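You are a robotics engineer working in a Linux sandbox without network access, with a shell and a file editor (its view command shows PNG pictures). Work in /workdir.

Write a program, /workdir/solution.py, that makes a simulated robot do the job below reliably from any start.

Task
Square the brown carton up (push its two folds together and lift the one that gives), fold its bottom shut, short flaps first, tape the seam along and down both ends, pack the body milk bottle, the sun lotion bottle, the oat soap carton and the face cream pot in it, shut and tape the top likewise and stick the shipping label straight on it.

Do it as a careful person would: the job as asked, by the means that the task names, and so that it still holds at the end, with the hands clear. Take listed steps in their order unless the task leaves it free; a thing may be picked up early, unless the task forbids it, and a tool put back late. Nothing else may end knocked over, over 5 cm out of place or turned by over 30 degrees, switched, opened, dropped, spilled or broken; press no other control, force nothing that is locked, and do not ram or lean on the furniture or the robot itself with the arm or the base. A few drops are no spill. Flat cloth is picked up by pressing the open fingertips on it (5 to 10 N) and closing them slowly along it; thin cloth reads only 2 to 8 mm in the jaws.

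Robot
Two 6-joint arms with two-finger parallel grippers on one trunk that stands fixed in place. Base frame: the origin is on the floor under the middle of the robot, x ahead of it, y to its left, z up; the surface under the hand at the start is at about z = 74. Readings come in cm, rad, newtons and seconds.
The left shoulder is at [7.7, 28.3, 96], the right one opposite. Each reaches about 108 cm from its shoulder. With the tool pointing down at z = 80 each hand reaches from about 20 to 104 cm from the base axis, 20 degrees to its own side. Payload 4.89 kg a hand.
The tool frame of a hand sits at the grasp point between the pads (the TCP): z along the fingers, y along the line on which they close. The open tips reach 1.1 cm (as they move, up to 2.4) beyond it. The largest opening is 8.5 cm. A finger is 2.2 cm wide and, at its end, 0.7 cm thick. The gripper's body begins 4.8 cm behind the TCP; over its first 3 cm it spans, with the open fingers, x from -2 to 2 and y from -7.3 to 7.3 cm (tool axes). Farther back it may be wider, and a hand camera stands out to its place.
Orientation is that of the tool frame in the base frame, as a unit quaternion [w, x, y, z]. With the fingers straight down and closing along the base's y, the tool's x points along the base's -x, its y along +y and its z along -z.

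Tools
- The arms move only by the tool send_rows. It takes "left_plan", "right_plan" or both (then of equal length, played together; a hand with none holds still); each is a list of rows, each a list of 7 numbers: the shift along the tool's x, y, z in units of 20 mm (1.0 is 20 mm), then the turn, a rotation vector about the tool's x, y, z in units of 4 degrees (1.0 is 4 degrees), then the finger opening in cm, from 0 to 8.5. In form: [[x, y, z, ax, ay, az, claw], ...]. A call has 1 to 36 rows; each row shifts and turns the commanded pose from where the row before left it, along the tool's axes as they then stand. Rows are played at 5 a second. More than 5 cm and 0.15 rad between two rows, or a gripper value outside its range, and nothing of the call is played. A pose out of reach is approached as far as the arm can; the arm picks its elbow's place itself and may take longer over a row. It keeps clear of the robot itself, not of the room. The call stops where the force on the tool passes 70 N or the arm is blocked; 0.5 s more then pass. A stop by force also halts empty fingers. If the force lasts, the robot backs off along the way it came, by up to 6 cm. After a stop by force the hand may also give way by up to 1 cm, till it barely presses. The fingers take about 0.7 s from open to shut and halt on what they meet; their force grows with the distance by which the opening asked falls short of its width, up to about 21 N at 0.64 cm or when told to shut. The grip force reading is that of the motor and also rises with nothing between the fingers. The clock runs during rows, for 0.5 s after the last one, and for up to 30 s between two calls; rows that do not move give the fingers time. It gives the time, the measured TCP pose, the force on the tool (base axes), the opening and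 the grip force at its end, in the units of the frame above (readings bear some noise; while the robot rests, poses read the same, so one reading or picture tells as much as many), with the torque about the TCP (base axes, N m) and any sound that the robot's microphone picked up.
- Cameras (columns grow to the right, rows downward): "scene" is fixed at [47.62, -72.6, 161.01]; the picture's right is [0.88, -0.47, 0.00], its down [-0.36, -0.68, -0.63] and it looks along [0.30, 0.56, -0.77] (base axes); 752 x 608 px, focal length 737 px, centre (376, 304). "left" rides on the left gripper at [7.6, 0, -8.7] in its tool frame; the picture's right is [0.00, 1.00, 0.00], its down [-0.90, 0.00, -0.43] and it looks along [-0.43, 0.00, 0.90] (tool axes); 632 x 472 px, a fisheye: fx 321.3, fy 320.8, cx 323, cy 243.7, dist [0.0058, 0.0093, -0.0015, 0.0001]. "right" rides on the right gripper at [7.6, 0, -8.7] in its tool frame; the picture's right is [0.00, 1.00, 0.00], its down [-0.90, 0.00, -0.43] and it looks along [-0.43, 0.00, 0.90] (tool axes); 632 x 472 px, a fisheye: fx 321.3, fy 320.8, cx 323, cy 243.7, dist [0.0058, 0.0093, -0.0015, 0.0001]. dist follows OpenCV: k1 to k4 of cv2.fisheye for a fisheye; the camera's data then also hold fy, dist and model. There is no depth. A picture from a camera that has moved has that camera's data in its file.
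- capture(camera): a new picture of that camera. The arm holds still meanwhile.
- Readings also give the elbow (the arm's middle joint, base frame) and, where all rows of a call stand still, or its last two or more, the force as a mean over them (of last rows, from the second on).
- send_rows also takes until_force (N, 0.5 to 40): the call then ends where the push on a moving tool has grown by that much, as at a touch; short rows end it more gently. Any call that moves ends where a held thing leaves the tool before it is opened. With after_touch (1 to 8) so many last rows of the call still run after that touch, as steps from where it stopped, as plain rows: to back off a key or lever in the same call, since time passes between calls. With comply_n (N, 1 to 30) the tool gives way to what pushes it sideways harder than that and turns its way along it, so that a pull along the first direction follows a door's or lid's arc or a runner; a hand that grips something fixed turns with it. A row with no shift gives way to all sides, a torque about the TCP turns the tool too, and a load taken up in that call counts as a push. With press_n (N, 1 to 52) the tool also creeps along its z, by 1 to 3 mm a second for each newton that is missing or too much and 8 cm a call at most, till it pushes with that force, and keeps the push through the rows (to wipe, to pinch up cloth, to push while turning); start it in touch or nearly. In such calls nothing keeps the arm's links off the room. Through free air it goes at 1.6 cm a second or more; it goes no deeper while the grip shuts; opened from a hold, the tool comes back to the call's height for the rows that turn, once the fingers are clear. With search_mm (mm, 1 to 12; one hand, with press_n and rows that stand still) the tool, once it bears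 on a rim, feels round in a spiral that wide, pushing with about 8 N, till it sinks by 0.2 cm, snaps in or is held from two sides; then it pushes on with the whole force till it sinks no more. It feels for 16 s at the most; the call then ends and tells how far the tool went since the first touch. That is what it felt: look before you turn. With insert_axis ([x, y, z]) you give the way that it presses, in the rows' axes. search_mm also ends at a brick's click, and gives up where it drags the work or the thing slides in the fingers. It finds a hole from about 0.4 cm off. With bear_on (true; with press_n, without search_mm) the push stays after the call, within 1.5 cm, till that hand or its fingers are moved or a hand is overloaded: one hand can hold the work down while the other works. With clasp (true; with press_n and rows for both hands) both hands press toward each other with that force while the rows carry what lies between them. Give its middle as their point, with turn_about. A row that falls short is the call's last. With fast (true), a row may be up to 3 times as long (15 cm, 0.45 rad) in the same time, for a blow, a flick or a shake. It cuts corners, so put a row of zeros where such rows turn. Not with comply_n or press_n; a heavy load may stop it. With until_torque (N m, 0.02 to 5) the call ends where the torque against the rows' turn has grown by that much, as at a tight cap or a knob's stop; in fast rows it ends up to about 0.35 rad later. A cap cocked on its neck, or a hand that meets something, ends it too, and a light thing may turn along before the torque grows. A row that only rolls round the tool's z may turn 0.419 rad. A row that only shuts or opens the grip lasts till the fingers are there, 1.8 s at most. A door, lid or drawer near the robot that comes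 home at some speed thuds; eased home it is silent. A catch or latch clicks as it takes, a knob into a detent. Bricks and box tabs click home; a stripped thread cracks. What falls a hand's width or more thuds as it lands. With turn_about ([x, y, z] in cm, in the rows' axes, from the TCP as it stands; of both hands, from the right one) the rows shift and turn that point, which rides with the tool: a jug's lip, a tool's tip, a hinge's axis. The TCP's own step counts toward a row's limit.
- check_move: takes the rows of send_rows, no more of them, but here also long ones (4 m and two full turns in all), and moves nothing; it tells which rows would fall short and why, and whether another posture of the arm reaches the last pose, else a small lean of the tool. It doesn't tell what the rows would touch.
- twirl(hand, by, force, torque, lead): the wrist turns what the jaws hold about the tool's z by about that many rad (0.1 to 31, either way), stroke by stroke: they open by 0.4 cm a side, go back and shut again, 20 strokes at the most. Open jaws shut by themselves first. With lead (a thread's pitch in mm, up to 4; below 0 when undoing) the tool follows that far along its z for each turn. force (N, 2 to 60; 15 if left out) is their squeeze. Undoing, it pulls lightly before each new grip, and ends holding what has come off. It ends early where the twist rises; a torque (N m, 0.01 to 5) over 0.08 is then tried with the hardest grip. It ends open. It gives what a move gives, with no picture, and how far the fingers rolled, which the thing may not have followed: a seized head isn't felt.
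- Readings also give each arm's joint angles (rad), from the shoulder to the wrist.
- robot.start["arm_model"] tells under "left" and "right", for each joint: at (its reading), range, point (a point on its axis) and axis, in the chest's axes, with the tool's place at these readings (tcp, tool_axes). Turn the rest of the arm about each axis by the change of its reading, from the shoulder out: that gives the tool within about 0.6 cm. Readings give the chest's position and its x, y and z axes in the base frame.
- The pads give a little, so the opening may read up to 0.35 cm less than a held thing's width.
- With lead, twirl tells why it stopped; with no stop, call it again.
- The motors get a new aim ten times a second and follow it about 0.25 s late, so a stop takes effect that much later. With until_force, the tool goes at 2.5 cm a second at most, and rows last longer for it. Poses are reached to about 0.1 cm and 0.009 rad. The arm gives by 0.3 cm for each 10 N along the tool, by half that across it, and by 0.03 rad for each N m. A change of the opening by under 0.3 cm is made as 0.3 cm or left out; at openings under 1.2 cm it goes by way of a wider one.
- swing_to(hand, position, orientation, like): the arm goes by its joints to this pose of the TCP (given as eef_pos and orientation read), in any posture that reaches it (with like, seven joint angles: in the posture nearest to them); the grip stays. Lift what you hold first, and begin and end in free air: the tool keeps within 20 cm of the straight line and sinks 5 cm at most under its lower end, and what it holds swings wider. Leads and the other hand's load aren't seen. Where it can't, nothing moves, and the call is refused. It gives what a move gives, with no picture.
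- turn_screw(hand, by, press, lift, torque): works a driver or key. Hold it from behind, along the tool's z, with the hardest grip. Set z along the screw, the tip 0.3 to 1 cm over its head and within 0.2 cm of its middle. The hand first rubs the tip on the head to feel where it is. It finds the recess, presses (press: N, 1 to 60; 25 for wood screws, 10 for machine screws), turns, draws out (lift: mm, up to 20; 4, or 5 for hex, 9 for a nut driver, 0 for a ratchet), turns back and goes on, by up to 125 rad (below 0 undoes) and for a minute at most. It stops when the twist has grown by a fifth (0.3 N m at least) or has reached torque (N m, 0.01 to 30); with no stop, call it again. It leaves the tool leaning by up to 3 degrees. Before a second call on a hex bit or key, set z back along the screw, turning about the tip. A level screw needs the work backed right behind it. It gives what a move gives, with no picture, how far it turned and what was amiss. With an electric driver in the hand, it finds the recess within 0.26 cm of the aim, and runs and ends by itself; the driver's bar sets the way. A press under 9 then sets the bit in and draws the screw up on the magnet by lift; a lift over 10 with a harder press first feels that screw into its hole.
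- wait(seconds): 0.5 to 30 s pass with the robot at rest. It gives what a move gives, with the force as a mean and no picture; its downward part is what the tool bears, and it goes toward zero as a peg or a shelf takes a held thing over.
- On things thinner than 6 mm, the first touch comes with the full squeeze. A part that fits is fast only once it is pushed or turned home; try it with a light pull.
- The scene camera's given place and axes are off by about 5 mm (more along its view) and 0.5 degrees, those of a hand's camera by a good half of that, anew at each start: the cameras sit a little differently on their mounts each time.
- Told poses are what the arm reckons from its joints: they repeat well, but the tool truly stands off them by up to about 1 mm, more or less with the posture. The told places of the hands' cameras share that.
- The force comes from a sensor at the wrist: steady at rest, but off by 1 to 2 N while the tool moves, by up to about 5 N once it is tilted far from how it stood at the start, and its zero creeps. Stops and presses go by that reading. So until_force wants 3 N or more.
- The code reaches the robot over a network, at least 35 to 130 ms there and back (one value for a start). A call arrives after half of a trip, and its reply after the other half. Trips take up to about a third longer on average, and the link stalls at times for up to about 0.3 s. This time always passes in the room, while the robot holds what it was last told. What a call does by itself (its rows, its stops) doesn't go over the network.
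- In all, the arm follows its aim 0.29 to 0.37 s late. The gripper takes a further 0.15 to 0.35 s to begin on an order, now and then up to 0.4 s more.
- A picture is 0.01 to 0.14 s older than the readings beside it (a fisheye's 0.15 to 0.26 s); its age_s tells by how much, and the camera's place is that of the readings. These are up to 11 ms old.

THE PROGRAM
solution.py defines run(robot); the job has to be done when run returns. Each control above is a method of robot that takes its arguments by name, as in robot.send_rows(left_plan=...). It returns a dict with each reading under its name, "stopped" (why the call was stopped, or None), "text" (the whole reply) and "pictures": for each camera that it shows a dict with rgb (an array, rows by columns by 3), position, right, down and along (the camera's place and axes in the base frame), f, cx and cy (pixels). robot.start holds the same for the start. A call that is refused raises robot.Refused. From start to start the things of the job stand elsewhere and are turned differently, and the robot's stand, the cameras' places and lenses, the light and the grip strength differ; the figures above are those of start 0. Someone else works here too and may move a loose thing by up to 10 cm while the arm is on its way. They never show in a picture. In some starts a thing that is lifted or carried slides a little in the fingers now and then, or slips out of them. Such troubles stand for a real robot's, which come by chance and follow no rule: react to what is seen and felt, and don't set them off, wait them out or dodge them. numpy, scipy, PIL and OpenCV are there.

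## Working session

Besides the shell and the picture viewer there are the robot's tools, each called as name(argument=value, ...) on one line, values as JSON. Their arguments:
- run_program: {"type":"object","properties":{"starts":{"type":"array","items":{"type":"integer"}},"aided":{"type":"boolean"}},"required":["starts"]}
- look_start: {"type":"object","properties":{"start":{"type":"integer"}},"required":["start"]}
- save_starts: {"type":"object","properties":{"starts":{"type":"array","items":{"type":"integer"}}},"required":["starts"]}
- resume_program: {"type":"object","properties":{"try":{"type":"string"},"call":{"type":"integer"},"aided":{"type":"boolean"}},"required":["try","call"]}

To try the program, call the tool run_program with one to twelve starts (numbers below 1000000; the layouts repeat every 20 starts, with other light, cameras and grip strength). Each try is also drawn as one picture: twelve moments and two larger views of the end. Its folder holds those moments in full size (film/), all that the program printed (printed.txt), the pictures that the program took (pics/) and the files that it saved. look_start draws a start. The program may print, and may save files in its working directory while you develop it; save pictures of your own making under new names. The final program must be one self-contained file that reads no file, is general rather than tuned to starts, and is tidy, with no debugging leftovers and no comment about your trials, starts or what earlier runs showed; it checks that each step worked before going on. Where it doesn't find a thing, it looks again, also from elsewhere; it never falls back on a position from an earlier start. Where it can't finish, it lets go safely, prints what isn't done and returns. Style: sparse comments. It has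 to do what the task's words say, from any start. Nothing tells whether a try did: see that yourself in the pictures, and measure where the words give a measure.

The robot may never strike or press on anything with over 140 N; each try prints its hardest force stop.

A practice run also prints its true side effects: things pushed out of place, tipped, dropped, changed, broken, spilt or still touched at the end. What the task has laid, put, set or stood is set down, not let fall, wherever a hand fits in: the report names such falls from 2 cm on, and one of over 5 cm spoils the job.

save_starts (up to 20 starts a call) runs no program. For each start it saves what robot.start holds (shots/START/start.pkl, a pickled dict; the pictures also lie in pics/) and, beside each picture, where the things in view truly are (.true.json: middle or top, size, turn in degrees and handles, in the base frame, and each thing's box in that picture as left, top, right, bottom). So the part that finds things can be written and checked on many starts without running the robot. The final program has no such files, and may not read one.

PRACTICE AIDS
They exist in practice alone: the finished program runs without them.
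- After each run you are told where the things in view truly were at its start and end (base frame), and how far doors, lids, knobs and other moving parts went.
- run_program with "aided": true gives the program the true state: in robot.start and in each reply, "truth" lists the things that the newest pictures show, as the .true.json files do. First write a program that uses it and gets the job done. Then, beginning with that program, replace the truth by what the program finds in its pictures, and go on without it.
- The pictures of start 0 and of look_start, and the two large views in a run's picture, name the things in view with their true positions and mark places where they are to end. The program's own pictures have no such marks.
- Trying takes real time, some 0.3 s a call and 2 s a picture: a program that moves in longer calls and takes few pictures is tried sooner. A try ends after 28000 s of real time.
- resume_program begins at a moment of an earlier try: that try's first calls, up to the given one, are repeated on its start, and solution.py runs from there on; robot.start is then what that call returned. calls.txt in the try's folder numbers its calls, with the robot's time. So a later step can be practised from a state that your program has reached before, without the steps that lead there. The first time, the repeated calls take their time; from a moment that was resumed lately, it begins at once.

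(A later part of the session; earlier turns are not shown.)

```bash
cd /workdir; cat src/b_see.py; cat src/d_plan.py
```

```text
# ---- Seeing: silhouettes of known shapes are fitted to the colours in the hand cameras' pictures.

COLOURS = {
    "table": [(0.0, 0.0), (0.02, -0.17)],
    "white": [(-0.04, 0.11), (-0.025, 0.07)],
    "card": [(0.16, -0.19), (0.25, -0.35)],
    "tape": [(0.39, -0.75)],
    "yellow": [(0.11, -0.65), (0.14, -0.95)],
    "green": [(-0.23, -0.2)],
    "blue": [(-0.4, 0.59)],
    "orange": [(0.47, -0.52), (0.42, -0.25)],
    "red": [(0.9, 0.0)],
}


def likeness(tone, names):
    """From 1 where the colour is one of the named to -1 where it is another; 0 where it is too dark to tell."""
    def distance(named):
        return np.min([np.hypot(tone[..., 1] - a, 0.6 * (tone[..., 2] - b)) for name, shades in COLOURS.items()
                       for a, b in shades if (name in names.split()) == named], axis=0)

    light, red, blue = np.moveaxis(tone, -1, 0)
    dark = np.clip((-0.75 + 0.35 * (blue > 0.05) - light) * 5, 0, 1) * (abs(red + 0.06) < 0.18) + (light < -2.0)
    return (np.tanh((distance(False) - distance(True)) * 20) * (1 - np.minimum(dark, 1))).astype(np.float32)


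class View:
    """A hand camera's picture, as log brightness, redness and blueness against the table's colour."""

    def __init__(self, picture, shift=0.0, white=None):
        self.lens = picture
        self.eye = np.array(picture["position"], float) + shift
        self.axes = np.column_stack([picture[k] for k in ("right", "down", "along")])
        r, g, b = np.log(cv2.GaussianBlur(picture["rgb"].astype(np.float32), (0, 0), 0.7) + 2).transpose(2, 0, 1)
        tone = np.dstack([g, r - g, b - g])
        if white is None:
            pale = tone[(g > np.percentile(g, 60)) & (abs(r - g - 0.07) < 0.2) & (abs(b - g + 0.22) < 0.25)]
            white = np.median(pale, axis=0)
            for _ in range(6):
                white = np.median(pale[np.abs(pale - white)[:, 1:].max(axis=1) < 0.05], axis=0)
        self.white = white
        self.tone = tone - white

    def pixels(self, points):
        x, y, z = np.moveaxis((points - self.eye) @ self.axes, -1, 0)
        r = np.hypot(x, y) + 1e-9
        angle = np.arctan2(r, z)
        scale = angle * np.polyval([*self.lens["dist"][::-1], 1.0], angle ** 2) / r
        return np.stack([self.lens["cx"] + self.lens["f"] * x * scale,
                         self.lens["cy"] + self.lens["fy"] * y * scale], -1).astype(np.float32)

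    def at(self, points):
        """Colours at a grid of points in space; black outside the picture."""
        return cv2.remap(self.tone, self.pixels(points), None, cv2.INTER_LINEAR, borderValue=(-4, 0, 0))


class Patch:
    """A square window round a point, facing the camera unless told otherwise, scored by colour."""

    def __init__(self, view, centre, half, colours, cells=180, facing=None, parts=slice(None)):
        self.eye, self.centre, self.half, self.fine, self.parts = view.eye, centre, half, cells / (2 * half), parts
        self.axes = frame(centre - view.eye if facing is None else -facing, view.axes[:, 0])
        steps = np.arange(cells) / self.fine - half
        self.grid = centre + np.dstack(np.meshgrid(steps, steps)) @ self.axes[:, :2].T
        self.score = likeness(view.at(self.grid), colours)

    def silhouette(self, solids):
        mask = np.zeros(self.score.shape, np.uint8)
        middle = (self.centre - self.eye) @ self.axes
        for points in solids[self.parts]:
            rays = (points - self.eye) @ self.axes
            flat = rays[:, :2] * middle[2] / np.maximum(rays[:, 2:], 1.0) - middle[:2] + self.half
            cv2.fillConvexPoly(mask, cv2.convexHull((flat * self.fine * 16).round().astype(np.int32)), 1, shift=4)
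        return mask

    def blobs(self, size):
        """Middles of the matching blobs of about that width, the best first."""
        found = np.maximum(self.score, 0)
        near, round_it = (cv2.GaussianBlur(found, (0, 0), size * self.fine * k) for k in (0.3, 0.8))
        standing_out = near - 0.8 * round_it
        peaks = (standing_out == ndimage.maximum_filter(standing_out, int(size * self.fine))) & (standing_out > 0.1)
        return self.grid[peaks][np.argsort(-standing_out[peaks])]


def best_of(value, start, steps):
    """The nearest maximum of a function."""
    x = np.array(start, float)
    for scale in (1.0, 0.4):
        x = optimize.minimize(lambda p: -value(p), x, method="Nelder-Mead", options=dict(
            initial_simplex=np.vstack([x, x + np.diag(steps) * scale]), xatol=0.02, fatol=1e9, maxfev=70 * len(x))).x
    return x


def fit(patches, solids, starts, steps, doubt=lambda values: 0.0):
    """Values for which the solids' silhouettes cover the colours best, and the share of them that agrees."""
    def value(values):
        shape = solids(values)
        return sum(cv2.sumElems(p.score * p.silhouette(shape))[0] / p.fine ** 2 for p in patches) - doubt(values)

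    values = best_of(value, max(starts, key=value), steps)
    right = wrong = unseen = 0
    for patch in patches:
        inside = patch.silhouette(solids(values)) > 0
        ring = (ndimage.distance_transform_edt(~inside) < 0.2 * math.sqrt(inside.sum())) & ~inside
        right += (patch.score[inside] > 0.3).sum()
        wrong += (patch.score[inside] < -0.3).sum() + (patch.score[ring] > 0.3).sum()
        unseen += (abs(patch.score[inside]) <= 0.3).sum()
    return values, right / max(right + wrong + 0.3 * unseen, 1)


def mount_error(view, position, axes):
    """How far a hand camera sits from its told place (tool axes), by the outline of the open fingertips."""
    outline = [((1.1, 4.9, 1.12), (1.1, 4.3, 1.12), Z), ((1.0, 4.25, 1.12), (-1.0, 4.25, 1.12), -Y),
               ((-1.1, 4.25, 1.0), (-1.1, 4.25, -1.5), -Y)]
    sides = [np.vstack([(np.linspace(a, b, 12) + out * gap) * (1, s, 1) for a, b, out in outline for s in (1, -1)])
             for gap in (0.08, -0.08)]

    def contrast(shifts):
        outer, inner = (view.at((side - shifts[:, None]) @ axes.T + position)[..., 0] for side in sides)
        return np.tanh(outer - inner).sum(axis=1)

    tried = np.array(list(itertools.product(np.linspace(-0.8, 0.8, 21), repeat=3)))
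    return best_of(lambda shift: contrast(shift[None])[0], tried[contrast(tried).argmax()], [0.06] * 3) - 0.24 * Z


def block(xs, ys, zs):
    return np.array(list(itertools.product(xs, ys, zs)), float)


def drum(radius, zs, x=0.0, y=0.0):
    return np.array([(x + radius * cosd(a), y + radius * sind(a), z) for a in range(0, 360, 15) for z in zs])


def sheet(xs, ys, z):
    """A grid of points on a level rectangle."""
    return block(np.linspace(*xs, 12), np.linspace(*ys, 12), [z]).reshape(12, 12, 3)


# The dark marks tell a thing's two ends apart. A bottle's pose is that of its body, the gun's that of its hub.
Thing = collections.namedtuple("Thing", "looks solids width marks", defaults=[None])
BOTTLE = np.vstack([block((-4.3, 4.3), (-2.3, 2.3), (1.3, 2.1)), block((-4.5, 4.5), (-1.4, 1.4), (0.4, 3.0))])
CAP = sheet((5.0, 6.2), (-0.6, 0.6), 2.2)
SLOTS = np.vstack([sheet((-4.0, -3.0), (6 * side, 12 * side), 0.8) for side in (1, -1)])
THINGS = {
    "flat carton": Thing(["card"], [block((-18.5, 18.5), (-12.65, 12.65), (0, 0.8))], 25.3, SLOTS),
    "tray": Thing(["yellow green blue orange white"], [block((-14.5, 14.5), (-9.5, 9.5), (0, 1.8))], 19),
    "tape gun": Thing(["red"], [drum(3.7, [5.4]), block((-18.75, -6.3), (-3.55, -1.35), (1.3, 4.5))], 7.4),
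    "label": Thing(["white"], [block((-5.7, 5.7), (-3.8, 3.8), [7.5])], 7.6, sheet((-4.6, -2.6), (-2, 2), 7.5)),
    "body milk bottle": Thing(["white table", "white"], [BOTTLE], 4.6, CAP),
    "sun lotion bottle": Thing(["orange tape red"], [BOTTLE], 4.6, CAP),
    "oat soap carton": Thing(["green"], [block((-4, 4), (-2.75, 2.75), (0.4, 3.4))], 5.5),
    "face cream pot": Thing(["blue"], [drum(2.7, (3.2, 4.4))], 5.4),
}


def locate(views, name, centre, half, depth=math.inf):
    """Pose of a thing that lies round the centre, or None. Depth narrows the search along x."""
    thing = THINGS[name]
    height, reach = thing.solids[0][:, 2].max(), np.hypot(*np.vstack(thing.solids)[:, :2].T).max()
    best, best_share = None, 0.55
    for view, colours in itertools.product(views, thing.looks):
        seeds = Patch(view, spot(centre, height), half, colours, facing=Z).blobs(thing.width)
        for seed in seeds[abs(seeds[:, 0] - centre[0]) < depth][:4]:
            pose, share = fit([Patch(v, seed, 1.3 * reach + 2, colours) for v in views],
                              lambda pose: [placed(points, pose) for points in thing.solids],
                              [(seed[0], seed[1], yaw) for yaw in range(-180, 180, 10)],
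                              (thing.width / 8, thing.width / 8, 6))
            if share > best_share:
                best, best_share = pose, share
    if best is not None and thing.marks is not None:
        best = min((best, best + 180 * Z),
                   key=lambda pose: max(view.at(placed(thing.marks, pose))[..., 0].mean() for view in views))
    globals()["SHARE"] = best_share  # DEV
    return None if best is None else vec(best[0], best[1], wrap(best[2]))


def gun_axes(yaw, pitch, roll):
    return turn(Z, yaw) @ turn(Y, -pitch) @ turn(X, roll)


def locate_fallen_gun(views, centre, half, floors):
    """Place of the grip, yaw, pitch and roll of a tape gun that lies on any side, or None."""
    handle, tape = block((-9, 3.45), (-1.1, 1.1), (-1.6, 1.6)), drum(5.25, (-2.5, 2.5), 9.75, 2.45)

    def solids(values):
        axes = gun_axes(*values[3:])
        uncovered = tape if axes[2, 2] > -0.5 else tape[tape[:, 1] > 3.7]
        return [points @ axes.T + values[:3] for points in (handle, uncovered)]

    found = [(None, 0.45)]
    for view, floor in itertools.product(views, floors):
        for seed in Patch(view, spot(centre, floor + 3), half, "red", facing=Z).blobs(4)[:2]:
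            patches = [Patch(v, seed, 22, colours, 120, parts=slice(count))
                       for v in views for count, colours in ((1, "red"), (2, "red tape orange"))]
            for rise, pitch, roll in ((0, 0, 0), (0, 0, 180), (1.3, 20, -90), (-0.8, 7, 90)):
                starts = [vec(*(seed + along * heading(yaw) + rise * Z), yaw, pitch, roll)
                          for along in (0, 3, 6) for yaw in range(-180, 180, 15)]
                found.append(fit(patches, solids, starts, (0.6, 0.6, 0.6, 5, 4, 6),
                                 lambda v: norm((v - starts[0]) * (0, 0, 1, 0, 0.15, 0.2)) ** 2))
    return max(found, key=lambda pair: pair[1])[0]


def table_edge(views):
    """How far ahead the table begins."""
    xs = np.arange(30.0, 70.0, 0.25)
    steps = 0.0
    for view in views:
        tone = view.at(block(xs, np.arange(-20.0, 21.0), [TABLE]).reshape(len(xs), -1, 3))
        floor = (abs(tone[..., 1] - 0.02) < 0.07) & (tone[..., 2] < -0.09) & (tone[..., 0] > -2.0)
        table = (abs(tone[..., 1]) < 0.07) & (tone[..., 2] > -0.09) & (tone[..., 0] > -0.7)
        steps = steps + np.cumsum((floor * 1.0 - table).mean(axis=1))
    return float(xs[np.argmax(steps)])


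# The carton's own axes are x along its seam and z up. Its flaps' angles count from upright, inward.
HALF_LENGTH, HALF_WIDTH, WALL, FLAP, CARD = 11.35, 7.85, 10.1, 7.6, 0.35
GUN_ROLL = (-10.55, 5.9)


def tube(shear):
    """The squared carton as it lies on its side."""
    height = 2 * CARD + math.sqrt(max(15 ** 2 - shear ** 2, 0))
    foot = block((-HALF_LENGTH, HALF_LENGTH), (-FLAP - WALL / 2, FLAP + WALL / 2), [0])
    return [np.vstack([foot - X * shear / 2, foot + vec(shear / 2, 0, height)])]


def on_end():
    return [block((-WALL / 2 - 0.2, WALL / 2 + FLAP), (-HALF_WIDTH, HALF_WIDTH), (0, 2 * HALF_LENGTH))]


def standing(rim, *angles):
    solids = [block((-HALF_LENGTH, HALF_LENGTH), (-HALF_WIDTH, HALF_WIDTH), (0, rim))]
    flaps = [(out, HALF_LENGTH, 7.1, rim - 0.3) for out in (X, -X)] + [(out, HALF_WIDTH, 11, rim) for out in (Y, -Y)]
    for (out, half, width, height), angle in zip(flaps, angles):
        hinge, along = out * (half - CARD / 2) + Z * height, (X + Y - abs(out)) * width
        tip = hinge + FLAP * (Z * cosd(angle) - out * sind(angle))
        solids.append(np.array([hinge + along, hinge - along, tip + along, tip - along]))
    return solids


def share_of(views, points, colours):
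    """How much of a grid of points has these colours, in the view that shows most of it."""
    return max(float((likeness(view.at(points), colours) > 0.3).mean()) for view in views)


# ---- Making room: the flat carton is slid to where both hands fit at its folds.

def room_round(tray, gun, far):
    """A function that tells how far points are from the tray, the gun and a line across the table."""
    blocked = np.zeros((280, 400), np.uint8)
    for points in (placed(THINGS["tray"].solids[0], tray), placed(THINGS["tape gun"].solids[1], gun),
                   placed(np.vstack([drum(5.4, [0]), drum(1.5, [0], -GUN_ROLL[0], -GUN_ROLL[1])]), gun)):
        cv2.fillConvexPoly(blocked, cv2.convexHull((2 * points[:, 1::-1] + (200, 0)).round().astype(np.int32)), 1)
    blocked[round(2 * far):] = 1
    distance = (ndimage.distance_transform_edt(1 - blocked) - ndimage.distance_transform_edt(blocked)) / 2
    return lambda xs, ys: distance[np.clip(np.rint(2 * xs), 0, 279).astype(int),
                                   np.clip(np.rint(2 * ys) + 200, 0, 399).astype(int)]


def outline(xs, ys):
    corners = block(xs, ys, [0])[[0, 1, 3, 2]]
    return np.vstack([np.linspace(a, b, math.ceil(norm(b - a) / 2), endpoint=False)
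                      for a, b in zip(corners, np.roll(corners, 1, axis=0))])


def slide_route(flat, room, edge):
    """The cheapest way to a pose in which the carton can be squared; empty if it lies well already."""
    yaw = wrap(flat[2] + 90) - 90
    spans = (np.arange(-32, 17), np.arange(-18, 19),
             5 * np.arange(round(min(0, -90 - yaw) / 5) - 4, round(max(0, -90 - yaw) / 5) + 5))
    poses = np.stack(np.meshgrid(*spans, indexing="ij"), -1) + vec(flat[0], flat[1], yaw)
    xs, ys, yaws = np.moveaxis(poses, -1, 0)
    start = tuple(int(np.argmin(abs(span))) for span in spans)

    def clearance(points):
        turned = [points @ turn(Z, angle).T for angle in yaws[0, 0]]
        return np.dstack([room(xs[..., :1] + p[:, 0], ys[..., :1] + p[:, 1]).min(axis=2) for p in turned])

    body = clearance(outline((-18.5, 18.5), (-12.65, 12.65)))
    hands = clearance(np.vstack([outline((-22.2, -18.5), (-3.7, 3.7)), outline((18.5, 25), (-2.2, 2.2))]))
    nearest = max(53, edge + 10)

    def unfit(spare):
        lacks = (20 * (spare - hands), 10 * (spare - body), 10 * (nearest + spare - xs),
                 4 * (xs + spare - min(edge + 27, 76)), 3 * (abs(yaws + 90) + 5 * spare - 15))
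        return sum(np.maximum(lack, 0) for lack in lacks)

    toll = 1 + 4 * np.maximum(2 - body, 0) ** 2 + 20 * np.maximum(nearest - 3 - xs, 0)
    nodes = np.arange(toll.size).reshape(toll.shape)
    links = []
    for way in list(itertools.product((-1, 0, 1), repeat=3))[:13]:
        a, b = (tuple(slice(max(0, s * w), n + min(0, s * w)) for w, n in zip(way, toll.shape)) for s in (1, -1))
        links.append([part.ravel() for part in ((toll[a] + toll[b]) * norm(vec(*way) * (1, 1, 1.5)) / 8,
                                                nodes[a], nodes[b])])
    costs, rows, columns = (np.concatenate(part) for part in zip(*links))
    cost, before = csgraph.dijkstra(sparse.csr_matrix((costs, (rows, columns)), shape=(toll.size,) * 2),
                                    directed=False, indices=nodes[start], return_predecessors=True)
    route = [int(np.argmin(cost + unfit(1.2).ravel()))]
    if unfit(0.0)[start] <= unfit(0.0).flat[route[0]] + 3:
        return []
    while before[route[-1]] >= 0:
        route.append(before[route[-1]])
    return list(poses.reshape(-1, 3)[route[::-1]])
```

```bash
cd /workdir; sed -n 1,380p src/e_job.py
```

```text
# ---- The job.

SEAM_BEARING = 160.0
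HIGH_RIM, LOW_RIM = WALL + FLAP, WALL + 0.2
GUN_GRIP = vec(-20.3, 3.45, 0.0)
GUN_HANDLE = GUN_GRIP - vec(*GUN_ROLL, -2.9)
ROLLER_PUSH = 7.0
LOOKOUTS = ((0, 22), (-10, 38), (4, 13))
# Width, height of the fingertips over the thing's foot, and where in the carton that foot goes.
GOODS = {
    "body milk bottle": (4.6, 0.7, (3.6, -1.2, 0.5)),
    "sun lotion bottle": (4.6, 0.7, (-3.6, -1.2, 0.5)),
    "oat soap carton": (5.5, 0.7, (0.0, -2.15, 0.4)),
    "face cream pot": (5.4, 1.5, (0.0, -2.15, 3.4)),
}


def clasping(centre, across, half, sweep):
    """Both hands with their fingertips on opposite walls, swung about the line between them."""
    return [tips_at(centre + out * half, turn(across, sweep) @ leaning(out, 30), 5.0, x=-1.1)
            for out in (across, -across)]


def gun_in_hand(sag):
    """Tool axes in the gun's axes: from the handle to the roller, toward the roll, and along the roller."""
    return turn(Y, -30 - sag) @ down()


class Job:
    """The steps of the job. Each begins with a look, so that it can be tried again.

    The standing carton has its middle at c, its seam along d (toward the robot) and n across it (to the left).
    """

    def __init__(self, robot):
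        self.arms = Arms(robot)
        self.seen, self.taken_from = {}, {}
        self.edge = self.far = self.place = self.pose = self.last_look = self.gun_home = None
        self.rim, self.flaps = HIGH_RIM, np.zeros(4)

    def steps(self):
        def shutting(end):
            return [(f"fold the {end}'s short flaps", self.fold_short_flaps),
                    (f"fold the {end}'s long flaps", self.fold_long_flaps),
                    (f"tape the {end}", self.tape), ("put the tape gun back", self.fetch_gun)]

        return [("find the things", self.survey), ("square the carton up", self.square),
                ("stand it bottom up", self.stand_up), ("turn it to the hands", self.turn_round), *shutting("bottom"),
                ("tip the carton on its end", self.tip_on_end), ("set it upright", self.set_upright),
                ("spread the top flaps", self.spread),
                *((f"pack the {name}", functools.partial(self.pack, name)) for name in GOODS), *shutting("top"),
                ("stick the label on", self.label), ("take the hands away", self.overview)]

    def attempt(self, step):
        for tries_left in reversed(range(4)):
            try:
                return step()
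            except (Failed, self.arms.robot.Refused) as trouble:
                self.let_go()
                if not tries_left:
                    raise Failed(trouble) from trouble
                print(f"Trying again: {trouble}")

    def let_go(self):
        """Frees and lifts both hands, and puts back what they hold."""
        arms = self.arms
        for hand in HANDS:
            with contextlib.suppress(Failed, arms.robot.Refused):
                position, axes, gap = arms.aim[hand]
                if hand not in arms.holding:
                    arms.grip(hand, min(WIDE, float(arms.read(hand, "finger_gap")) + 1.5))
                    position = position - 2 * axes[:, 2]
                arms.one(hand, (position, None, None),
                         (vec(*position[:2], max(position[2] + 8 * (hand in arms.holding), TABLE + 32)), None, None))
        for hand in list(arms.holding):
            with contextlib.suppress(Failed, arms.robot.Refused):
                self.put_back(hand)

    def put_back(self, hand):
        pose = self.taken_from[hand]
        self.arms.travel(self.rim + 13, **{hand: shifted(pose, 5 * Z)})
        self.arms.one(hand, shifted(pose, -0.2 * Z), step=0.5, until_force=8)
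        self.arms.release(hand, pose[2])
        self.arms.one(hand, shifted(pose, 10 * Z))

    # Looking

    def overview(self, ahead=0.0, aside=22.0):
        x = max(self.edge, 42) + 26 + ahead
        self.arms.travel(34, **{hand: (vec(min(x, 72), y, TABLE + 44), leaning(-X, max(x - 72, 0) - 8), WIDE)
                                for hand, y in zip(HANDS, (aside, -aside))})
        return self.arms.look(*HANDS)

    def search(self, *names):
        """Looks for things from high over the table, from one place after another."""
        missing = list(names)
        for lookout in LOOKOUTS:
            views = self.overview(*lookout)
            for name in list(missing):
                pose = locate(views, name, vec(self.edge + 21, 0), 70, depth=23)
                if pose is not None:
                    self.seen[name] = pose
                    missing.remove(name)
            if not missing:
                return
        raise Failed(f"I can't find the {missing[0]}")

    def find(self, name, hand, axes, offset=(0, 0, 0)):
        """Looks at a thing from above its last known place; searches the table if it has gone from there."""
        for _ in range(2):
            self.arms.travel(self.rim + 13, **{hand: (placed(offset, self.seen[name]) + 27 * Z, axes, WIDE)})
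            pose = locate(self.arms.look(hand), name, self.seen[name], 17)
            if pose is not None:
                self.seen[name] = pose
                return pose
            self.search(name)
        raise Failed(f"I can't see the {name} from above")

    def axes(self):
        d = heading(self.pose[2])
        return spot(self.pose), d, np.cross(d, Z)

    def see_carton(self, shape, form=(), spread=(), top=25.0):
        """Fits the carton's pose and the values of its form to pictures from both sides."""
        form, spread = np.array(form, float), np.array(spread, float)
        for higher in (0, 8):
            c, d, n = self.axes()
            across = max(d, n, key=lambda v: v[1])
            self.arms.travel(top + 8, **{hand: (c + 11 * out + (top + 19 + higher) * Z, leaning(out, 22), WIDE)
                                         for hand, out in zip(HANDS, (across, -across))})
            views = self.arms.look(*HANDS)
            patches = [Patch(view, c + top / 2 * Z, 28, "card tape", 240) for view in views]
            for patch in patches:
                patch.score[ndimage.binary_fill_holes(patch.score > 0.3)] = 1
            starts = [np.append(self.pose + way, form)
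                      for way in itertools.product(range(-9, 10, 3), range(-9, 10, 3), (-16, 0, 16))]
            for _ in range(2):
                values, share = fit(patches, lambda v: [placed(points, v) for points in shape(*v[3:])], starts,
                                    np.append((1, 1, 4), spread / 2),
                                    lambda v: 2 * np.log1p(((v[3:] - form) / spread) ** 2).sum())
                starts = [values + np.append((0, 0, 0), spread * way)
                          for way in itertools.product((0, -3, 3), repeat=len(form))]
            if share > 0.8:
                self.pose = values[:3]
                return values[3:]
        raise Failed("the carton doesn't stand as it should")

    def see_flaps(self):
        """Looks at the standing carton, unless that is what the arms have just done."""
        if self.arms.state is not self.last_look:
            top = self.rim + FLAP * max(cosd(angle) for angle in self.flaps)
            self.flaps = self.see_carton(functools.partial(standing, self.rim), self.flaps, [12] * 4, top)
            self.last_look = self.arms.state
        return self.axes()

    def survey(self):
        self.edge = table_edge(self.arms.calibrate())
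        self.search("flat carton", "tray", "tape gun", "label")
        self.far = max(self.edge + 42, placed(THINGS["flat carton"].solids[0], self.seen["flat carton"])[:, 0].max() + 1)

    # Setting the carton up

    def slide(self, route):
        """Presses two fingertips on the flat carton and takes it along the route."""
        middle = (route[0][2] + route[-1][2]) / 2
        way = heading(90 - middle)
        way = way / max(abs(way[0]) / 16, abs(way[1]) / 10.2)

        def hands(pose, height):
            return [tips_at(placed(side * way, pose) + height * Z, down(pose[2] - middle), 0.0) for side in (1, -1)]

        self.arms.travel(12, **dict(zip(HANDS, hands(route[0], 4))))
        self.arms.both(hands(route[0], 0), step=0.8)
        expect(all(self.arms.force(hand)[2] > 5 for hand in HANDS), "a fingertip missed the carton")
        self.arms.both(*(hands(pose, 0) for pose in route[2:-1:2] + route[-1:]), step=0.7)
        self.arms.both(hands(route[-1], 4), step=1.0)

    def make_room(self):
        for _ in range(8):
            room = room_round(self.seen["tray"], self.seen["tape gun"], self.far)
            route = slide_route(self.seen["flat carton"], room, self.edge)
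            if not route:
                return
            self.slide(list(itertools.takewhile(lambda pose: abs(pose[2] - route[0][2]) < 47, route)))
            self.search("flat carton", "tray", "tape gun")
        raise Failed("the flat carton won't slide to where the hands fit")

    def square(self):
        """The left hand pushes one fold along the table while the right hand lifts the other."""
        arms = self.arms
        self.search("flat carton", "tray", "tape gun")
        self.make_room()
        flat = self.seen["flat carton"]
        aligned = turn(Z, flat[2] + 90)

        def hands(angle, squeeze=0.0, press=0.0):
            fold = 18.5 - 11 * (1 - cosd(min(angle, 90))) + 0.12 * max(0, angle - 108)
            lean = np.clip((angle - 50) * 0.75, 4, 44)
            height = 0.12 + 2.2 * sind(lean)
            face = (CARD - (max(height, CARD * (1 + cosd(angle))) - CARD) * cosd(angle)) / sind(angle)
            left = tips_at(vec(0, fold + face - squeeze, height), leaning(Y, lean), 5.0, x=-1.1)
            right = tips_at(vec(0, fold - 22 - 15 * cosd(angle) + squeeze, 0.25 + 15 * sind(angle) - press),
                            turn(X, np.interp(angle, [20, 100], [22, 6])) @ down(), 5.0, y=-2.5)
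            return [(spot(flat) + aligned @ position, aligned @ axes, gap) for position, axes, gap in (left, right)]

        beside = hands(2, -1.0)
        arms.travel(14, **{hand: shifted(pose, 6 * Z) for hand, pose in zip(HANDS, beside)})
        expect(arms.both(beside, step=0.5, until_force=12), "there is no room beside the folds")
        arms.both(hands(2, 1.2), step=0.5)
        expect(all(norm(arms.force(hand)[:2]) > 15 for hand in HANDS), "the folds aren't between the hands")
        arms.both(hands(5, 1.2), hands(10, 1.1), step=0.4)
        arms.both(hands(15, 0.9), hands(20, 0.6), hands(35, 0.3), step=0.7)
        if not arms.both(*(hands(angle, 0.2, 0.1) for angle in range(40, 71, 10)), step=0.5, until_force=22):
            arms.both(hands(40), hands(20), hands(2), beside, step=1.0)
            raise Failed("the carton doesn't open")
        arms.both(*(hands(angle, 0.1, 0.2) for angle in (80, 90, 100)), hands(108, 0, 0.3), step=1.0)

        # Bent past square, the card springs back to square.
        position, axes, _ = hands(108)[0]
        out = aligned @ Y
        arms.one("left", (position - 6 * axes[:, 2] + 2 * out, None, None), (position + 14 * (out + Z), None, None))
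        arms.one("right", *(hands(angle, 0, 0.15)[1] for angle in (114, 120, 126, 131, 135)), step=0.8)
        arms.wait(3)
        arms.one("right", *(hands(angle, 0, -0.3)[1] for angle in range(130, 79, -10)), hands(80, -1, -4)[1], step=1.2)
        self.pose = vec(*(spot(flat) + out)[:2], bearing(out))
        expect(abs(self.see_carton(tube, [0], [4], 16)[0]) < 4, "the carton sprang back")

    def tip(self, start, across, end, across_end, half, sweep, height):
        """Clasps the carton at a point, lifts that to the height, turns it a quarter over and sets it down."""
        arms = self.arms
        beside = clasping(start, across, half + 2.5, sweep)
        arms.travel(29, **{hand: shifted(pose, 3 * Z) for hand, pose in zip(HANDS, beside)})
        arms.both(beside)
        free = [arms.force(hand) for hand in HANDS]
        arms.both(clasping(start, across, half - 0.45, sweep), step=0.6)
        if min(norm(arms.force(hand) - tare) for hand, tare in zip(HANDS, free)) < 7:
            arms.both(beside)
            raise Failed("the carton isn't between the hands")
        arms.both(*(clasping(vec(*(start + (end - start) * t)[:2], TABLE + height),
                             unit(across + (across_end - across) * t), half - 0.45, sweep + 90 * t)
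                    for t in np.linspace(0, 1, 7)), clasping(end + Z, across_end, half - 0.45, sweep + 90), step=1.4)
        arms.both(clasping(end, across_end, half - 0.45, sweep + 90), step=0.5)
        arms.both(clasping(end, across_end, half + 2.5, sweep + 90), step=0.8)
        arms.both(clasping(end + 6 * Z, across_end, half + 5, sweep + 70),
                  clasping(vec(*end[:2], TABLE + 28), across_end, half + 5, 0))

    def stand_up(self):
        room = room_round(self.seen["tray"], self.seen["tape gun"], 139)
        x = max(59, self.edge + 12)
        self.place = vec(x, max(range(-15, 26), key=lambda y: min(room(x, y), 17.5) - 0.1 * abs(y)))
        self.see_carton(tube, [0], [4], 16)
        c, d, _ = self.axes()
        self.tip(c + HALF_WIDTH * Z, d, spot(self.place, FLAP + WALL / 2), Y, HALF_LENGTH, -45, 16.7)
        self.pose = vec(*self.place, 90)

    def turn_round(self):
        """Takes the standing carton by its short flaps and turns its seam to where both arms reach well."""
        def hands(pose, height, gap):
            return [(placed(vec(side * 11.2, 0, height), pose), down(pose[2] - 90), gap) for side in (1, -1)]

        goal, held = vec(*self.place, SEAM_BEARING), self.rim + 5.8
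        for _ in range(4):
            self.see_flaps()
            if abs(goal[2] - self.pose[2]) < 7 and norm((goal - self.pose)[:2]) < 2.5:
                return
            self.arms.travel(held + 8, **dict(zip(HANDS, hands(self.pose, held + 6, 5.0))))
            expect(self.arms.both(hands(self.pose, held, 5.0), step=0.5, until_force=8), "a flap is in the way")
            self.arms.both(hands(self.pose, held, 0.0), hands(self.pose, held, 0.0))
            self.arms.both(*(hands(pose, held + 1, 0.0) for pose in np.linspace(self.pose, goal, 8)),
                           hands(goal, held, 0.0), step=1.2)
            self.arms.both(hands(goal, held, 5.0), hands(goal, held, 5.0))
            self.arms.both(hands(goal, held + 8, 5.0))
            self.pose = goal.copy()
        raise Failed("the carton won't turn")

    def tip_on_end(self):
        c, _, n = self.see_flaps()
        goal = vec(*self.place, SEAM_BEARING) + 2 * X
        self.tip(c + (FLAP + WALL / 2) * Z, n, spot(goal, HALF_LENGTH), heading(goal[2] - 90), HALF_WIDTH, -60, 17.7)
        self.pose = goal

    def set_upright(self):
        self.see_carton(on_end, top=2 * HALF_LENGTH)
        c, d, n = self.axes()
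        goal = vec(*self.place, SEAM_BEARING) + 2 * X
        self.tip(c + d + HALF_LENGTH * Z, n, spot(goal, 6.4), heading(goal[2] - 90), HALF_WIDTH, -60, 15.9)
        self.pose, self.rim, self.flaps = goal, LOW_RIM, np.zeros(4)

    # Folding

    def on_flaps(self, short, angle, radius, lean, off=0.0, inside=False):
        """Both hands with their fingertips on a pair of flaps that stand at this angle."""
        c, d, n = self.axes()
        way, half, height, gap = (d, HALF_LENGTH, self.rim - 0.4, 0.0) if short else (n, HALF_WIDTH, self.rim, 5.0)
        poses = []
        for out in (way, -way):
            normal = (out * cosd(angle) + Z * sind(angle)) * (-1 if inside else 1)
            point = c + out * (half - CARD / 2) + height * Z + radius * (Z * cosd(angle) - out * sind(angle))
            poses.append(touching(point + normal * (CARD / 2 + off), normal, leaning(out, lean), gap))
        return poses

    def fold_in_turn(self, short, path, lean):
        """Each hand folds its flap while the other braces the wall, or the carton would slide; then both do."""
        arms = self.arms
        ready, beside, brace = (self.on_flaps(short, 0, radius, lean, off)
                                for radius, off in ((3, 1.2), (-0.8, 1.2), (-1, 0)))
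        for own, other in ((1, 0), (0, 1)):
            arms.one(HANDS[other], ready[other], beside[other], brace[other], step=1.0)
            folded = arms.one(HANDS[own], *(poses[own] for poses in path), step=0.5, until_force=20)
            arms.one(HANDS[own], *(poses[own] for poses in path[-2::-1] if folded), ready[own], step=1.2)
            arms.one(HANDS[other], beside[other], ready[other], step=1.0)
            expect(folded, "a flap catches")
        arms.both(*path, step=1.0)

    def fold_short_flaps(self):
        """Creased well past level, they stay down under the long flaps."""
        arms = self.arms
        self.see_flaps()

        def at(angle, off=0.0):
            return self.on_flaps(True, angle, 4.6, 8, off)

        arms.travel(self.rim + 13, **dict(zip(HANDS, self.on_flaps(True, 0, 9.5, 0, 2.5))))
        expect(arms.both(self.on_flaps(True, 0, 4.6, 4, 2.5), step=0.5, until_force=8), "a short flap is in the way")
        self.fold_in_turn(True, [at(angle) for angle in range(0, 91, 15)], 9)
        self.flaps[:2] = 60
        arms.both(at(110), at(130), at(153 if self.rim > LOW_RIM else 150), step=0.5, until_force=14)
        arms.wait(16)
        arms.both(at(110), at(85, 3), step=1.2)
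        arms.both(at(85, 11))
        self.flaps[:2] = 88
        self.see_flaps()
        expect(self.flaps[:2].min() > 70, "a short flap doesn't stay down")

    def fold_long_flaps(self):
        arms = self.arms
        c, _, n = self.see_flaps()

        def at_edges(angle, off=0.0):
            """The fingers' flat sides against the flaps' free edges, which would catch under the linkage above."""
            return [tips_at(c + out * (HALF_WIDTH - FLAP * sind(angle) + off) + (self.rim + FLAP * cosd(angle)) * Z
                            + 1.8 * leaning(out, 15)[:, 2], leaning(out, 15), 5.0, x=-1.1) for out in (n, -n)]

        widest = min(0.0, self.flaps[2:].min())
        beside = at_edges(widest, 2.0)
        arms.travel(self.rim + 13, **{hand: shifted(pose, 4 * Z) for hand, pose in zip(HANDS, beside)})
        expect(arms.both(beside, step=0.5, until_force=8), "a long flap is in the way")
        path = [self.on_flaps(False, angle, radius, 28) for angle, radius in
                ((15, 3.2), (35, 3.7), (50, 4.5), (65, 5), (80, 5), (90, 5))]
        if widest < -12:
            arms.both(*(at_edges(angle) for angle in np.linspace(widest, -5, 6)), step=0.8)
            expect(arms.both(self.on_flaps(False, 10, 5.5, 20), self.on_flaps(False, 30, 5.2, 28), *path[2:],
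                             step=0.5, until_force=20), "a flap catches")
        else:
            self.fold_in_turn(False, path, 28)
        self.flaps = vec(90, 90, 45, 45)
        arms.both(self.on_flaps(False, 96, 5, 28), step=0.5)
        arms.wait(8)
        arms.both(*path[4:1:-1], self.on_flaps(False, 30, 5, 28, 3), step=1.2)
        self.see_flaps()
        expect(self.flaps[2:].min() > 28, "a long flap doesn't stay down")

    def spread(self):
        """Bends the long flaps outward, so that a hand gets down to the bottom."""
        arms = self.arms
        self.see_flaps()

        def inside(angle, radius=5.0, off=0.0):
            return self.on_flaps(False, angle, radius, 15, off, inside=True)

        arms.travel(self.rim + 13, **dict(zip(HANDS, inside(0, 9.5, 1.6))))
        expect(arms.both(inside(0, 5.5, 1.6), step=0.5, until_force=8), "a long flap is in the way")
        arms.both(*(inside(-angle) for angle in (10, 30, 50, 70, 90, 100, 110)), step=1.0)
        arms.wait(4)
        arms.both(inside(-90), inside(-70), inside(-50), inside(-30, 6, 1), inside(-10, 12, 1), step=1.2)
        self.flaps[2:] = -62
        self.see_flaps()
        expect(self.flaps[2:].max() < -40, "the long flaps sprang back")
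```

```bash
cd /workdir; sed -n 380,705p src/e_job.py
```

```text
        expect(self.flaps[2:].max() < -40, "the long flaps sprang back")

    # Taping

    def pressing(self, out, along, across, height, gap, lean=28):
        """The left fingertips over a place on the shut flaps."""
        c, d, n = self.axes()
        return touching(c + d * along + n * across + (self.rim + CARD / 2 + height) * Z, Z, leaning(out, lean), gap)

    def take_gun(self):
        arms, gun = self.arms, self.seen["tape gun"]
        for _ in range(3):
            grip = (placed(GUN_HANDLE, gun), turn(Z, gun[2]) @ gun_in_hand(0), 5.0)
            arms.travel(12, right=opened(shifted(grip, 7 * Z), WIDE))
            again = locate(arms.look("right"), "tape gun", gun, 14)
            if again is not None and norm((again - gun)[:2]) < 1.5:
                break
            gun = self.find("tape gun", "right", down(gun[2]), (-6, 0, 0))
        expect(arms.one("right", grip, step=0.5, until_force=8), "the tape gun's handle isn't free")
        self.taken_from["right"] = grip
        arms.grasp("right", 2.2)
        arms.one("right", shifted(grip, (self.rim + 11) * Z), step=1.5)

    def see_fallen_gun(self):
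        for lookout in LOOKOUTS:
            gun = locate_fallen_gun(self.overview(*lookout), vec(self.edge + 18, -10), 45, (0, self.rim))
            if gun is not None:
                floor, views, hand = self.rim * (gun[2] > TABLE + self.rim), [], HANDS[int(gun[1] < 0)]
                for aside in (8, -8):
                    above = spot(gun, max(self.rim + 14, floor + 24)) + aside * heading(gun[3] + 90)
                    self.arms.travel(self.rim + 14, **{hand: (above - X * max(above[0] - 76, 0), down(), WIDE)})
                    views += self.arms.look(hand)
                gun = locate_fallen_gun(views, gun, 14, [floor])
                if gun is not None:
                    return gun
        raise Failed("I can't find the tape gun")

    def lay_gun_right(self, gun, side):
        """Held by the end of its handle, the gun pivots and hangs, and can be laid down on any side."""
        arms, home = self.arms, self.gun_home
        end, way = gun[:3] - 7.3 * gun_axes(*gun[3:])[:, 0], heading(gun[3])
        end[2] = max(end[2], TABLE + 2.7)
        hand, camera = HANDS[int(end[1] < 5 and norm(end[:2] - (6, -42)) < 88)], -1 if way[0] > 0 else 1

        def arc(angle, lean, roll=0.0):
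            return (end + 28 * (way * (1 - cosd(angle)) + Z * sind(angle)),
                    turn(way, roll) @ leaning(camera * way, -camera * lean), 6.0)

        self.overview(-10, 38)
        arms.travel(self.rim + 14, **{hand: shifted(arc(0, 0), 6 * Z)})
        arms.one(hand, arc(0, 0), step=0.5, until_force=8)
        expect(arms.measured(hand)[0][2] < end[2] + 1.5, "the end of the tape gun's handle isn't free")
        self.taken_from[hand] = arc(0, 0)
        arms.grasp(hand, 2.2 + side % 2)
        arms.one(hand, *(arc(angle, 0.55 * angle) for angle in (15, 30, 45, 60)), shifted(arc(60, 33), 7 * Z),
                 shifted(arc(60, 0), 7 * Z), step=1.5)

        # One that stood on edge comes down with its roll lowest, and aslant, so that it sinks onto its plate.
        end, way = placed(GUN_HANDLE - 7.3 * X + 2 * (side % 2) * Z, home), heading(home[2])
        camera *= 1 if side in (0, -1) else -1
        if hand == "left":
            end, roll = end - X * max(end[0] - self.edge - 4, 0), 0
        else:
            roll = 50 * (side % 2)
        arms.travel(self.rim + 36, **{hand: shifted(arc(60, 0), 10 * Z)})
        arms.one(hand, shifted(arc(60, 38), 5 * Z), arc(60, 38), arc(45, 32), arc(30, 26, roll / 4),
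                 arc(15, 20, roll / 2), arc(0, 15, roll), step=1.0)
        arms.release(hand, 6.0)
        arms.one(hand, shifted(arms.aim[hand], -6 * arms.aim[hand][1][:, 2]), (end + 20 * Z, None, None))

    def fetch_gun(self):
        """Brings a gun that has fallen, or can't be gripped where it lies, back to its place."""
        for tries in range(4):
            if self.gun_home is None:
                return
            gun = self.see_fallen_gun()
            side = round(wrap(gun[5]) / 90)
            if (side == 0 and abs(wrap(gun[3] - self.gun_home[2])) < 20
                    and norm(gun[:3] - placed(GUN_HANDLE, self.gun_home)) < 2.5 + 2 * tries):
                self.seen["tape gun"], self.gun_home = self.gun_home, None
                return
            self.lay_gun_right(gun, side)
        raise Failed("the tape gun won't lie as it should")

    def gun_at(self, along, height, tilt, held):
        """The right hand's pose for a place of the roller over the seam; held is the gun's sag and length."""
        c, d, _ = self.axes()
        a, b = -d * sind(tilt) - Z * cosd(tilt), -d * cosd(tilt) + Z * sind(tilt)
        gun = np.column_stack([a, b, np.cross(a, b)])
        return (c + d * along + (self.rim + CARD / 2 + height) * Z + gun @ vec(-held[1], GUN_GRIP[1], -0.15),
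                gun @ gun_in_hand(held[0]), 0.0)

    def see_roller(self, held):
        """Measures how the gun sits in the fingers, from the left camera's view of its roller."""
        view = self.arms.look("left")[0]
        position, axes = self.arms.measured("right")

        def roller(values):
            points = np.vstack([drum(1.3, (-2.4, 2.4)), block([-3], [1.25], (-2.4, 2.4))])
            return [(points - vec(-values[1], GUN_GRIP[1], -0.15)) @ gun_in_hand(values[0]) @ axes.T + position]

        patch = Patch(view, roller(held)[0].mean(axis=0), 9, "tape orange")
        patch.score = ndimage.grey_closing(patch.score, 15)  # bridges the glint on the tape
        held, share = fit([patch], roller, [held + (sag, slide) for sag in range(-12, 13, 2) for slide in range(-2, 3)],
                          (1.0, 0.4), lambda values: (values[1] + GUN_GRIP[0]) ** 2)
        expect(share > 0.35 and abs(held[0] - 7) < 14, "the tape gun has turned in the fingers")
        return held

    def lay_tape(self):
        """Rolls the tape up the far wall, along the seam and down the near wall, where it tears off."""
        arms = self.arms
        _, d, n = self.axes()
        held, leg = vec(8.0, 20.3), 6.0 if self.rim > LOW_RIM else 4.5
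        arms.one("right", self.gun_at(-15.5, 9, 0, held))
        for _ in range(3):
            arms.one("right", self.gun_at(-14.5, 2.0, 0, held), step=1.5)
            before, held = held, self.see_roller(held)
            if abs(held - before) @ (0.36, 1) < 0.6:
                break

        def roll(*places, step, shift=(0.0, 0.0)):
            arms.one("right", *(self.gun_at(s + shift[0], z + shift[1], tilt, held) for s, z, tilt in places), step=step)

        def bear(place, way, stiffness):
            """Shifts the roller that way (along, up) till it presses as it should."""
            shift = 0.0
            for _ in range(4):
                roll(place, step=0.4, shift=vec(*way) * shift)
                arms.wait()
                push = (free - arms.force("right")) @ (d * way[0] + Z * way[1])
                if -1.3 < push - ROLLER_PUSH < 2.8:
                    break
                shift = np.clip(shift + (ROLLER_PUSH - push) / stiffness, -1.5, 1.5)
            expect(push > 4, "the roller doesn't bear on the carton")
            return vec(*way) * shift

        roll((-14.5, -leg, 0), step=1.5)
        arms.wait()
        free = arms.force("right")
        shift = bear((-10.9, -leg, 0), (1, 0), 5)
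        roll((-10.9, -leg / 2, 5), (-10.9, -0.3, 12), step=0.6, shift=shift)
        roll((-11.2, 0.7, 15), (-11.2, 1.1, 15), (-10.5, 1.1, 15), step=0.3, shift=shift / 2)
        shift = bear((-9.5, 0.9, 15), (0, -1), 20)
        roll((-4, 0.9, 20), step=0.8, shift=shift)

        # The tape now holds the flaps; the left hand makes way and pins the carton from the side.
        lifted = shifted(arms.aim["left"], 4 * Z)
        arms.one("left", lifted, shifted(lifted, 12 * n), self.pressing(n, -1, 13, 5, 5.0),
                 self.pressing(n, -1, 6, 2.5, 5.0))
        arms.one("left", self.pressing(n, -1, 6, -0.9, 5.0), step=0.6)
        roll((4, 0.8, 35), (10.5, 0.5, 55), step=0.9, shift=shift)
        roll((12.5, 0.5, 58), (13.2, 0, 60), (13.6, -1.5, 60), step=0.6, shift=shift)
        arms.wait()
        free = arms.force("right")
        shift = bear((11.8, -1.5, 60), (-1, 0), 14)
        roll((11.8, -leg, 60), step=0.6, shift=shift)
        roll((14.5, -leg, 60), (16, 2 - leg, 55), (16, 8, 30), step=1.5)
        arms.move({"left": [shifted(arms.aim["left"], 8 * Z + 6 * n)], "right": [shifted(arms.aim["right"], -22 * Y)]})

    def is_taped(self):
        """Whether there is tape on both sides of the whole seam and on both end walls."""
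        c, d, _ = self.axes()
        top = self.rim + CARD / 2
        self.arms.travel(top + 14, left=(c + 11 * d + (top + 14) * Z, leaning(d, 25), WIDE),
                         right=(c - 11 * d + (top + 14) * Z, leaning(heading(self.pose[2] + 145), 25), WIDE))
        views = self.arms.look(*HANDS)
        grids = [sheet((x, x + 7), (y, y + 0.4), top) for x in (-10.5, -3.5, 3.5) for y in (-0.9, 0.5)]
        grids += [sheet((top - 3.2, top - 1), (-0.9, 0.9), x)[..., ::-1] for x in (HALF_LENGTH, -HALF_LENGTH)]
        return all(share_of(views, placed(grid, self.pose), "tape orange") > 0.7 for grid in grids)

    def tape(self):
        arms = self.arms
        if self.flaps.min() > 85 and self.is_taped():
            return
        self.fetch_gun()
        _, d, _ = self.see_flaps()
        self.gun_home = self.seen["tape gun"]
        self.find("tape gun", "right", down(self.gun_home[2]), (-6, 0, 0))
        arms.travel(self.rim + 13, left=self.pressing(d, 8, 0, 6.5, WIDE))
        arms.one("left", self.pressing(d, 8, 0, 2, 8.0), self.pressing(d, 8, 0, 0, 7.0),
                 self.pressing(d, 8, 0, -0.8, 7.0), step=0.8)
        expect(7 < arms.force("left")[2] < 35, "the flaps don't lie flat under the fingers")
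        self.take_gun()
        self.lay_tape()
        self.flaps = np.full(4, 90.0)
        self.put_back("right")
        self.gun_home = None
        self.see_flaps()
        expect(self.is_taped(), "the tape doesn't cover the seam and both ends")

    # Packing

    def take(self, name):
        """Picks a thing up with the camera on the side away from the carton."""
        arms, n = self.arms, self.axes()[2]
        width, height, _ = GOODS[name]
        self.seen.setdefault(name, self.seen["tray"])

        def grip_at(pose):
            middle = placed(X * (THINGS[name].marks is CAP), pose)
            way = heading(115 + wrap(pose[2] - 115, 180)) if "pot" not in name else n
            return tips_at(middle - 0.6 * way * ("bottle" in name) + (0.4 + height) * Z, leaning(way, 0), width)

        pose = self.find(name, "left", leaning(n, 0))
        for _ in range(4):
            arms.travel(self.rim + 10 if arms.aim["left"][0][2] > TABLE + 15 else 12,
                        left=opened(shifted(grip_at(pose), (5.2 - height) * Z), WIDE))
            before, pose = pose, locate(arms.look("left"), name, pose, 14)
            if pose is None:
                pose = self.find(name, "left", leaning(n, 0))
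            elif norm((pose - before)[:2]) < 1.5:
                break
        self.seen[name] = pose
        grip = opened(grip_at(pose), width + 1.8)
        arms.one("left", shifted(grip, (5.2 - height) * Z), (None, None, None), (None, None, None))
        expect(arms.one("left", grip, step=0.5, until_force=6), f"there is no room beside the {name}")
        self.taken_from["left"] = grip
        arms.grasp("left", width)
        arms.one("left", shifted(grip, 3 * Z), step=1.0)

    def part_bottles(self):
        """Opens the fingers between the bottles, which makes a bed for the soap."""
        arms = self.arms
        c, d, n = self.axes()
        middle = np.mean([(spot(self.seen[name]) - c) @ d for name in GOODS if "bottle" in name])
        between = tips_at(c + np.clip(middle, -1.5, 1.5) * d - 1.8 * n + 2.1 * Z, leaning(n, 0), 0.0)
        arms.travel(self.rim + 13, left=shifted(between, 4 * Z))
        arms.one("left", between, step=0.5, until_force=10)
        if arms.measured("left")[0][2] < between[0][2] + 0.9:
            between = tips_at(c - 1.8 * n + 2.1 * Z, leaning(n, 0), 0.0)
            arms.one("left", *(opened(shifted(between, -0.02 * gap ** 2 * Z), gap)
                               for gap in (2, 4, 6, 7, 8, WIDE, WIDE)))
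            arms.grip("left", 6.0)
        arms.one("left", shifted(arms.aim["left"], 20 * Z))

    def pack(self, name):
        arms = self.arms
        c, d, n = self.see_flaps()
        width, height, (along, across, floor) = GOODS[name]
        if name == "oat soap carton":
            self.part_bottles()
        self.take(name)
        goal = tips_at(c + d * along + n * across + (floor + height) * Z, leaning(n, 0), width)
        arms.travel(self.rim + 13, left=shifted(goal, (self.rim + 1.5 - floor) * Z))
        arms.check_hold("left")
        expect(arms.one("left", shifted(goal, 1.2 * Z), step=0.5, until_force=8), f"the {name} doesn't go in")
        arms.one("left", shifted(goal, -0.8 * Z), step=0.25, until_force=4)
        arms.release("left", width + 1.2)
        arms.one("left", (c - 2 * n + 22 * Z, None, None), (None, None, WIDE), step=2.0)
        inside = locate(arms.look("left"), name, goal[0], 8)
        expect(inside is not None, f"I don't see the {name} in the carton")
        self.seen[name] = inside

    # Labelling

    def take_label(self):
        """Pinches the corner that stands out over the feeder, from the right side, and peels the label off."""
        arms = self.arms
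        label = self.find("label", "right", down())
        along, inward = heading(label[2]), heading(label[2] + 90)
        axes = frame(inward * cosd(26) - Z * sind(26), -along)

        def corner(depth, height, gap):
            return opened(tips_at(placed((-4.7, depth - 3.8, 7.5 + height), label), axes, 0.0), gap)

        arms.travel(20, right=corner(-3, 1, 3.0))
        expect(arms.one("right", corner(1.8, 0, 3.0), step=0.5, until_force=6), "the label's corner isn't free")
        arms.one("right", corner(1.8, 0.6, 3.0), corner(1.8, 0.6, 0.0), corner(1.8, 0.6, 0.0))
        arms.one("right", corner(1.8, 5, 0.0), corner(0, 10, 0.0), step=0.5)

    def label(self):
        arms = self.arms
        c, d, n = self.see_flaps()
        top = self.rim + CARD / 2
        watching = self.pressing(n, 0, 2, 10, WIDE)
        arms.travel(top + 14, left=watching)
        self.take_label()

        # The label droops from the pinch so that its far edge touches first.
        aim = c - 3.0 * n + top * Z
        axes, pinch = frame(n * cosd(20) - Z * sind(20), d), aim + 4.7 * d + (3.8 - 5.8 * cosd(20)) * n

        def holding(back, height, gap=0.0):
            return opened(tips_at(pinch - back * n + height * Z, axes, 0.0), gap)

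        def hanging(values):
            paper = block(np.linspace(-10.4, 1, 5), (-2.0, 5.8), [0])
            paper[:, 2] = -0.015 * paper[:, 0] ** 2
            plane = np.array([d, n * cosd(28) - Z * sind(28), Z * cosd(28) + n * sind(28)])
            return [pinch + 4.5 * Z + (paper @ turn(Z, values[2]).T + vec(*values[:2], 0)) @ plane]

        arms.travel(top + 12, right=holding(0, 4.5))
        values, share = fit([Patch(arms.look("left")[0], aim + 3 * Z, 12, "white")], hanging,
                            list(itertools.product((-1, 0, 1), (-1, 0, 1), range(-20, 21, 5))), (0.4, 0.4, 3))
        expect(share > 0.55, "the label isn't in the fingers")
        axes, pinch = turn(Z, values[2]) @ axes, pinch - d * values[0] - n * values[1]
        arms.one("right", holding(0, 4.5), holding(0, 2.0), step=0.5)
        arms.one("right", holding(0, 2.0, 1.0), holding(0, 2.0, 1.0), holding(0, 1.7, 1.0))
        arms.one("left", self.pressing(n, 0, -1.0, 4, 6.0), self.pressing(n, 0, -2.0, 2, 6.0))
        arms.one("left", self.pressing(n, 0, -2.0, -0.5, 6.0), step=0.4)
        arms.one("right", holding(5, 1.7, 1.0), step=0.5)
        arms.one("right", holding(12, 8, 1.0))
        for across, gap in itertools.product((-0.7, -3.0, -5.4), (8.0, 2.6)):
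            above = self.pressing(n, 0, across, 1.5, gap, 8)
            arms.one("left", shifted(arms.aim["left"], 2 * Z), above, above, above, step=1.0)
            arms.one("left", shifted(above, -2 * Z), step=0.4)
        arms.one("left", shifted(arms.aim["left"], 3 * Z), watching)
        stuck, share = fit([Patch(arms.look("left")[0], aim, 12, "white")],
                           lambda pose: [placed(block((-5.7, 5.7), (-3.8, 3.8), [top]), pose)],
                           [(aim[0], aim[1], self.pose[2])], (0.5, 0.5, 3))
        if share < 0.75 or abs(stuck[2] - self.pose[2]) > 5:
            print("Not done well: the label doesn't lie flat and straight.")


def run(robot):
    job = Job(robot)
    steps = job.steps()
    for done, (name, step) in enumerate(steps):
        try:
            job.attempt(step)
        except Failed as trouble:
            print(f"Could not {name}: {trouble}.")
            if step != job.fetch_gun:
                print(f"Not done: {'; '.join(name for name, _ in steps[done:])}.")
                return
    print("The carton is packed, taped and labelled.")
```

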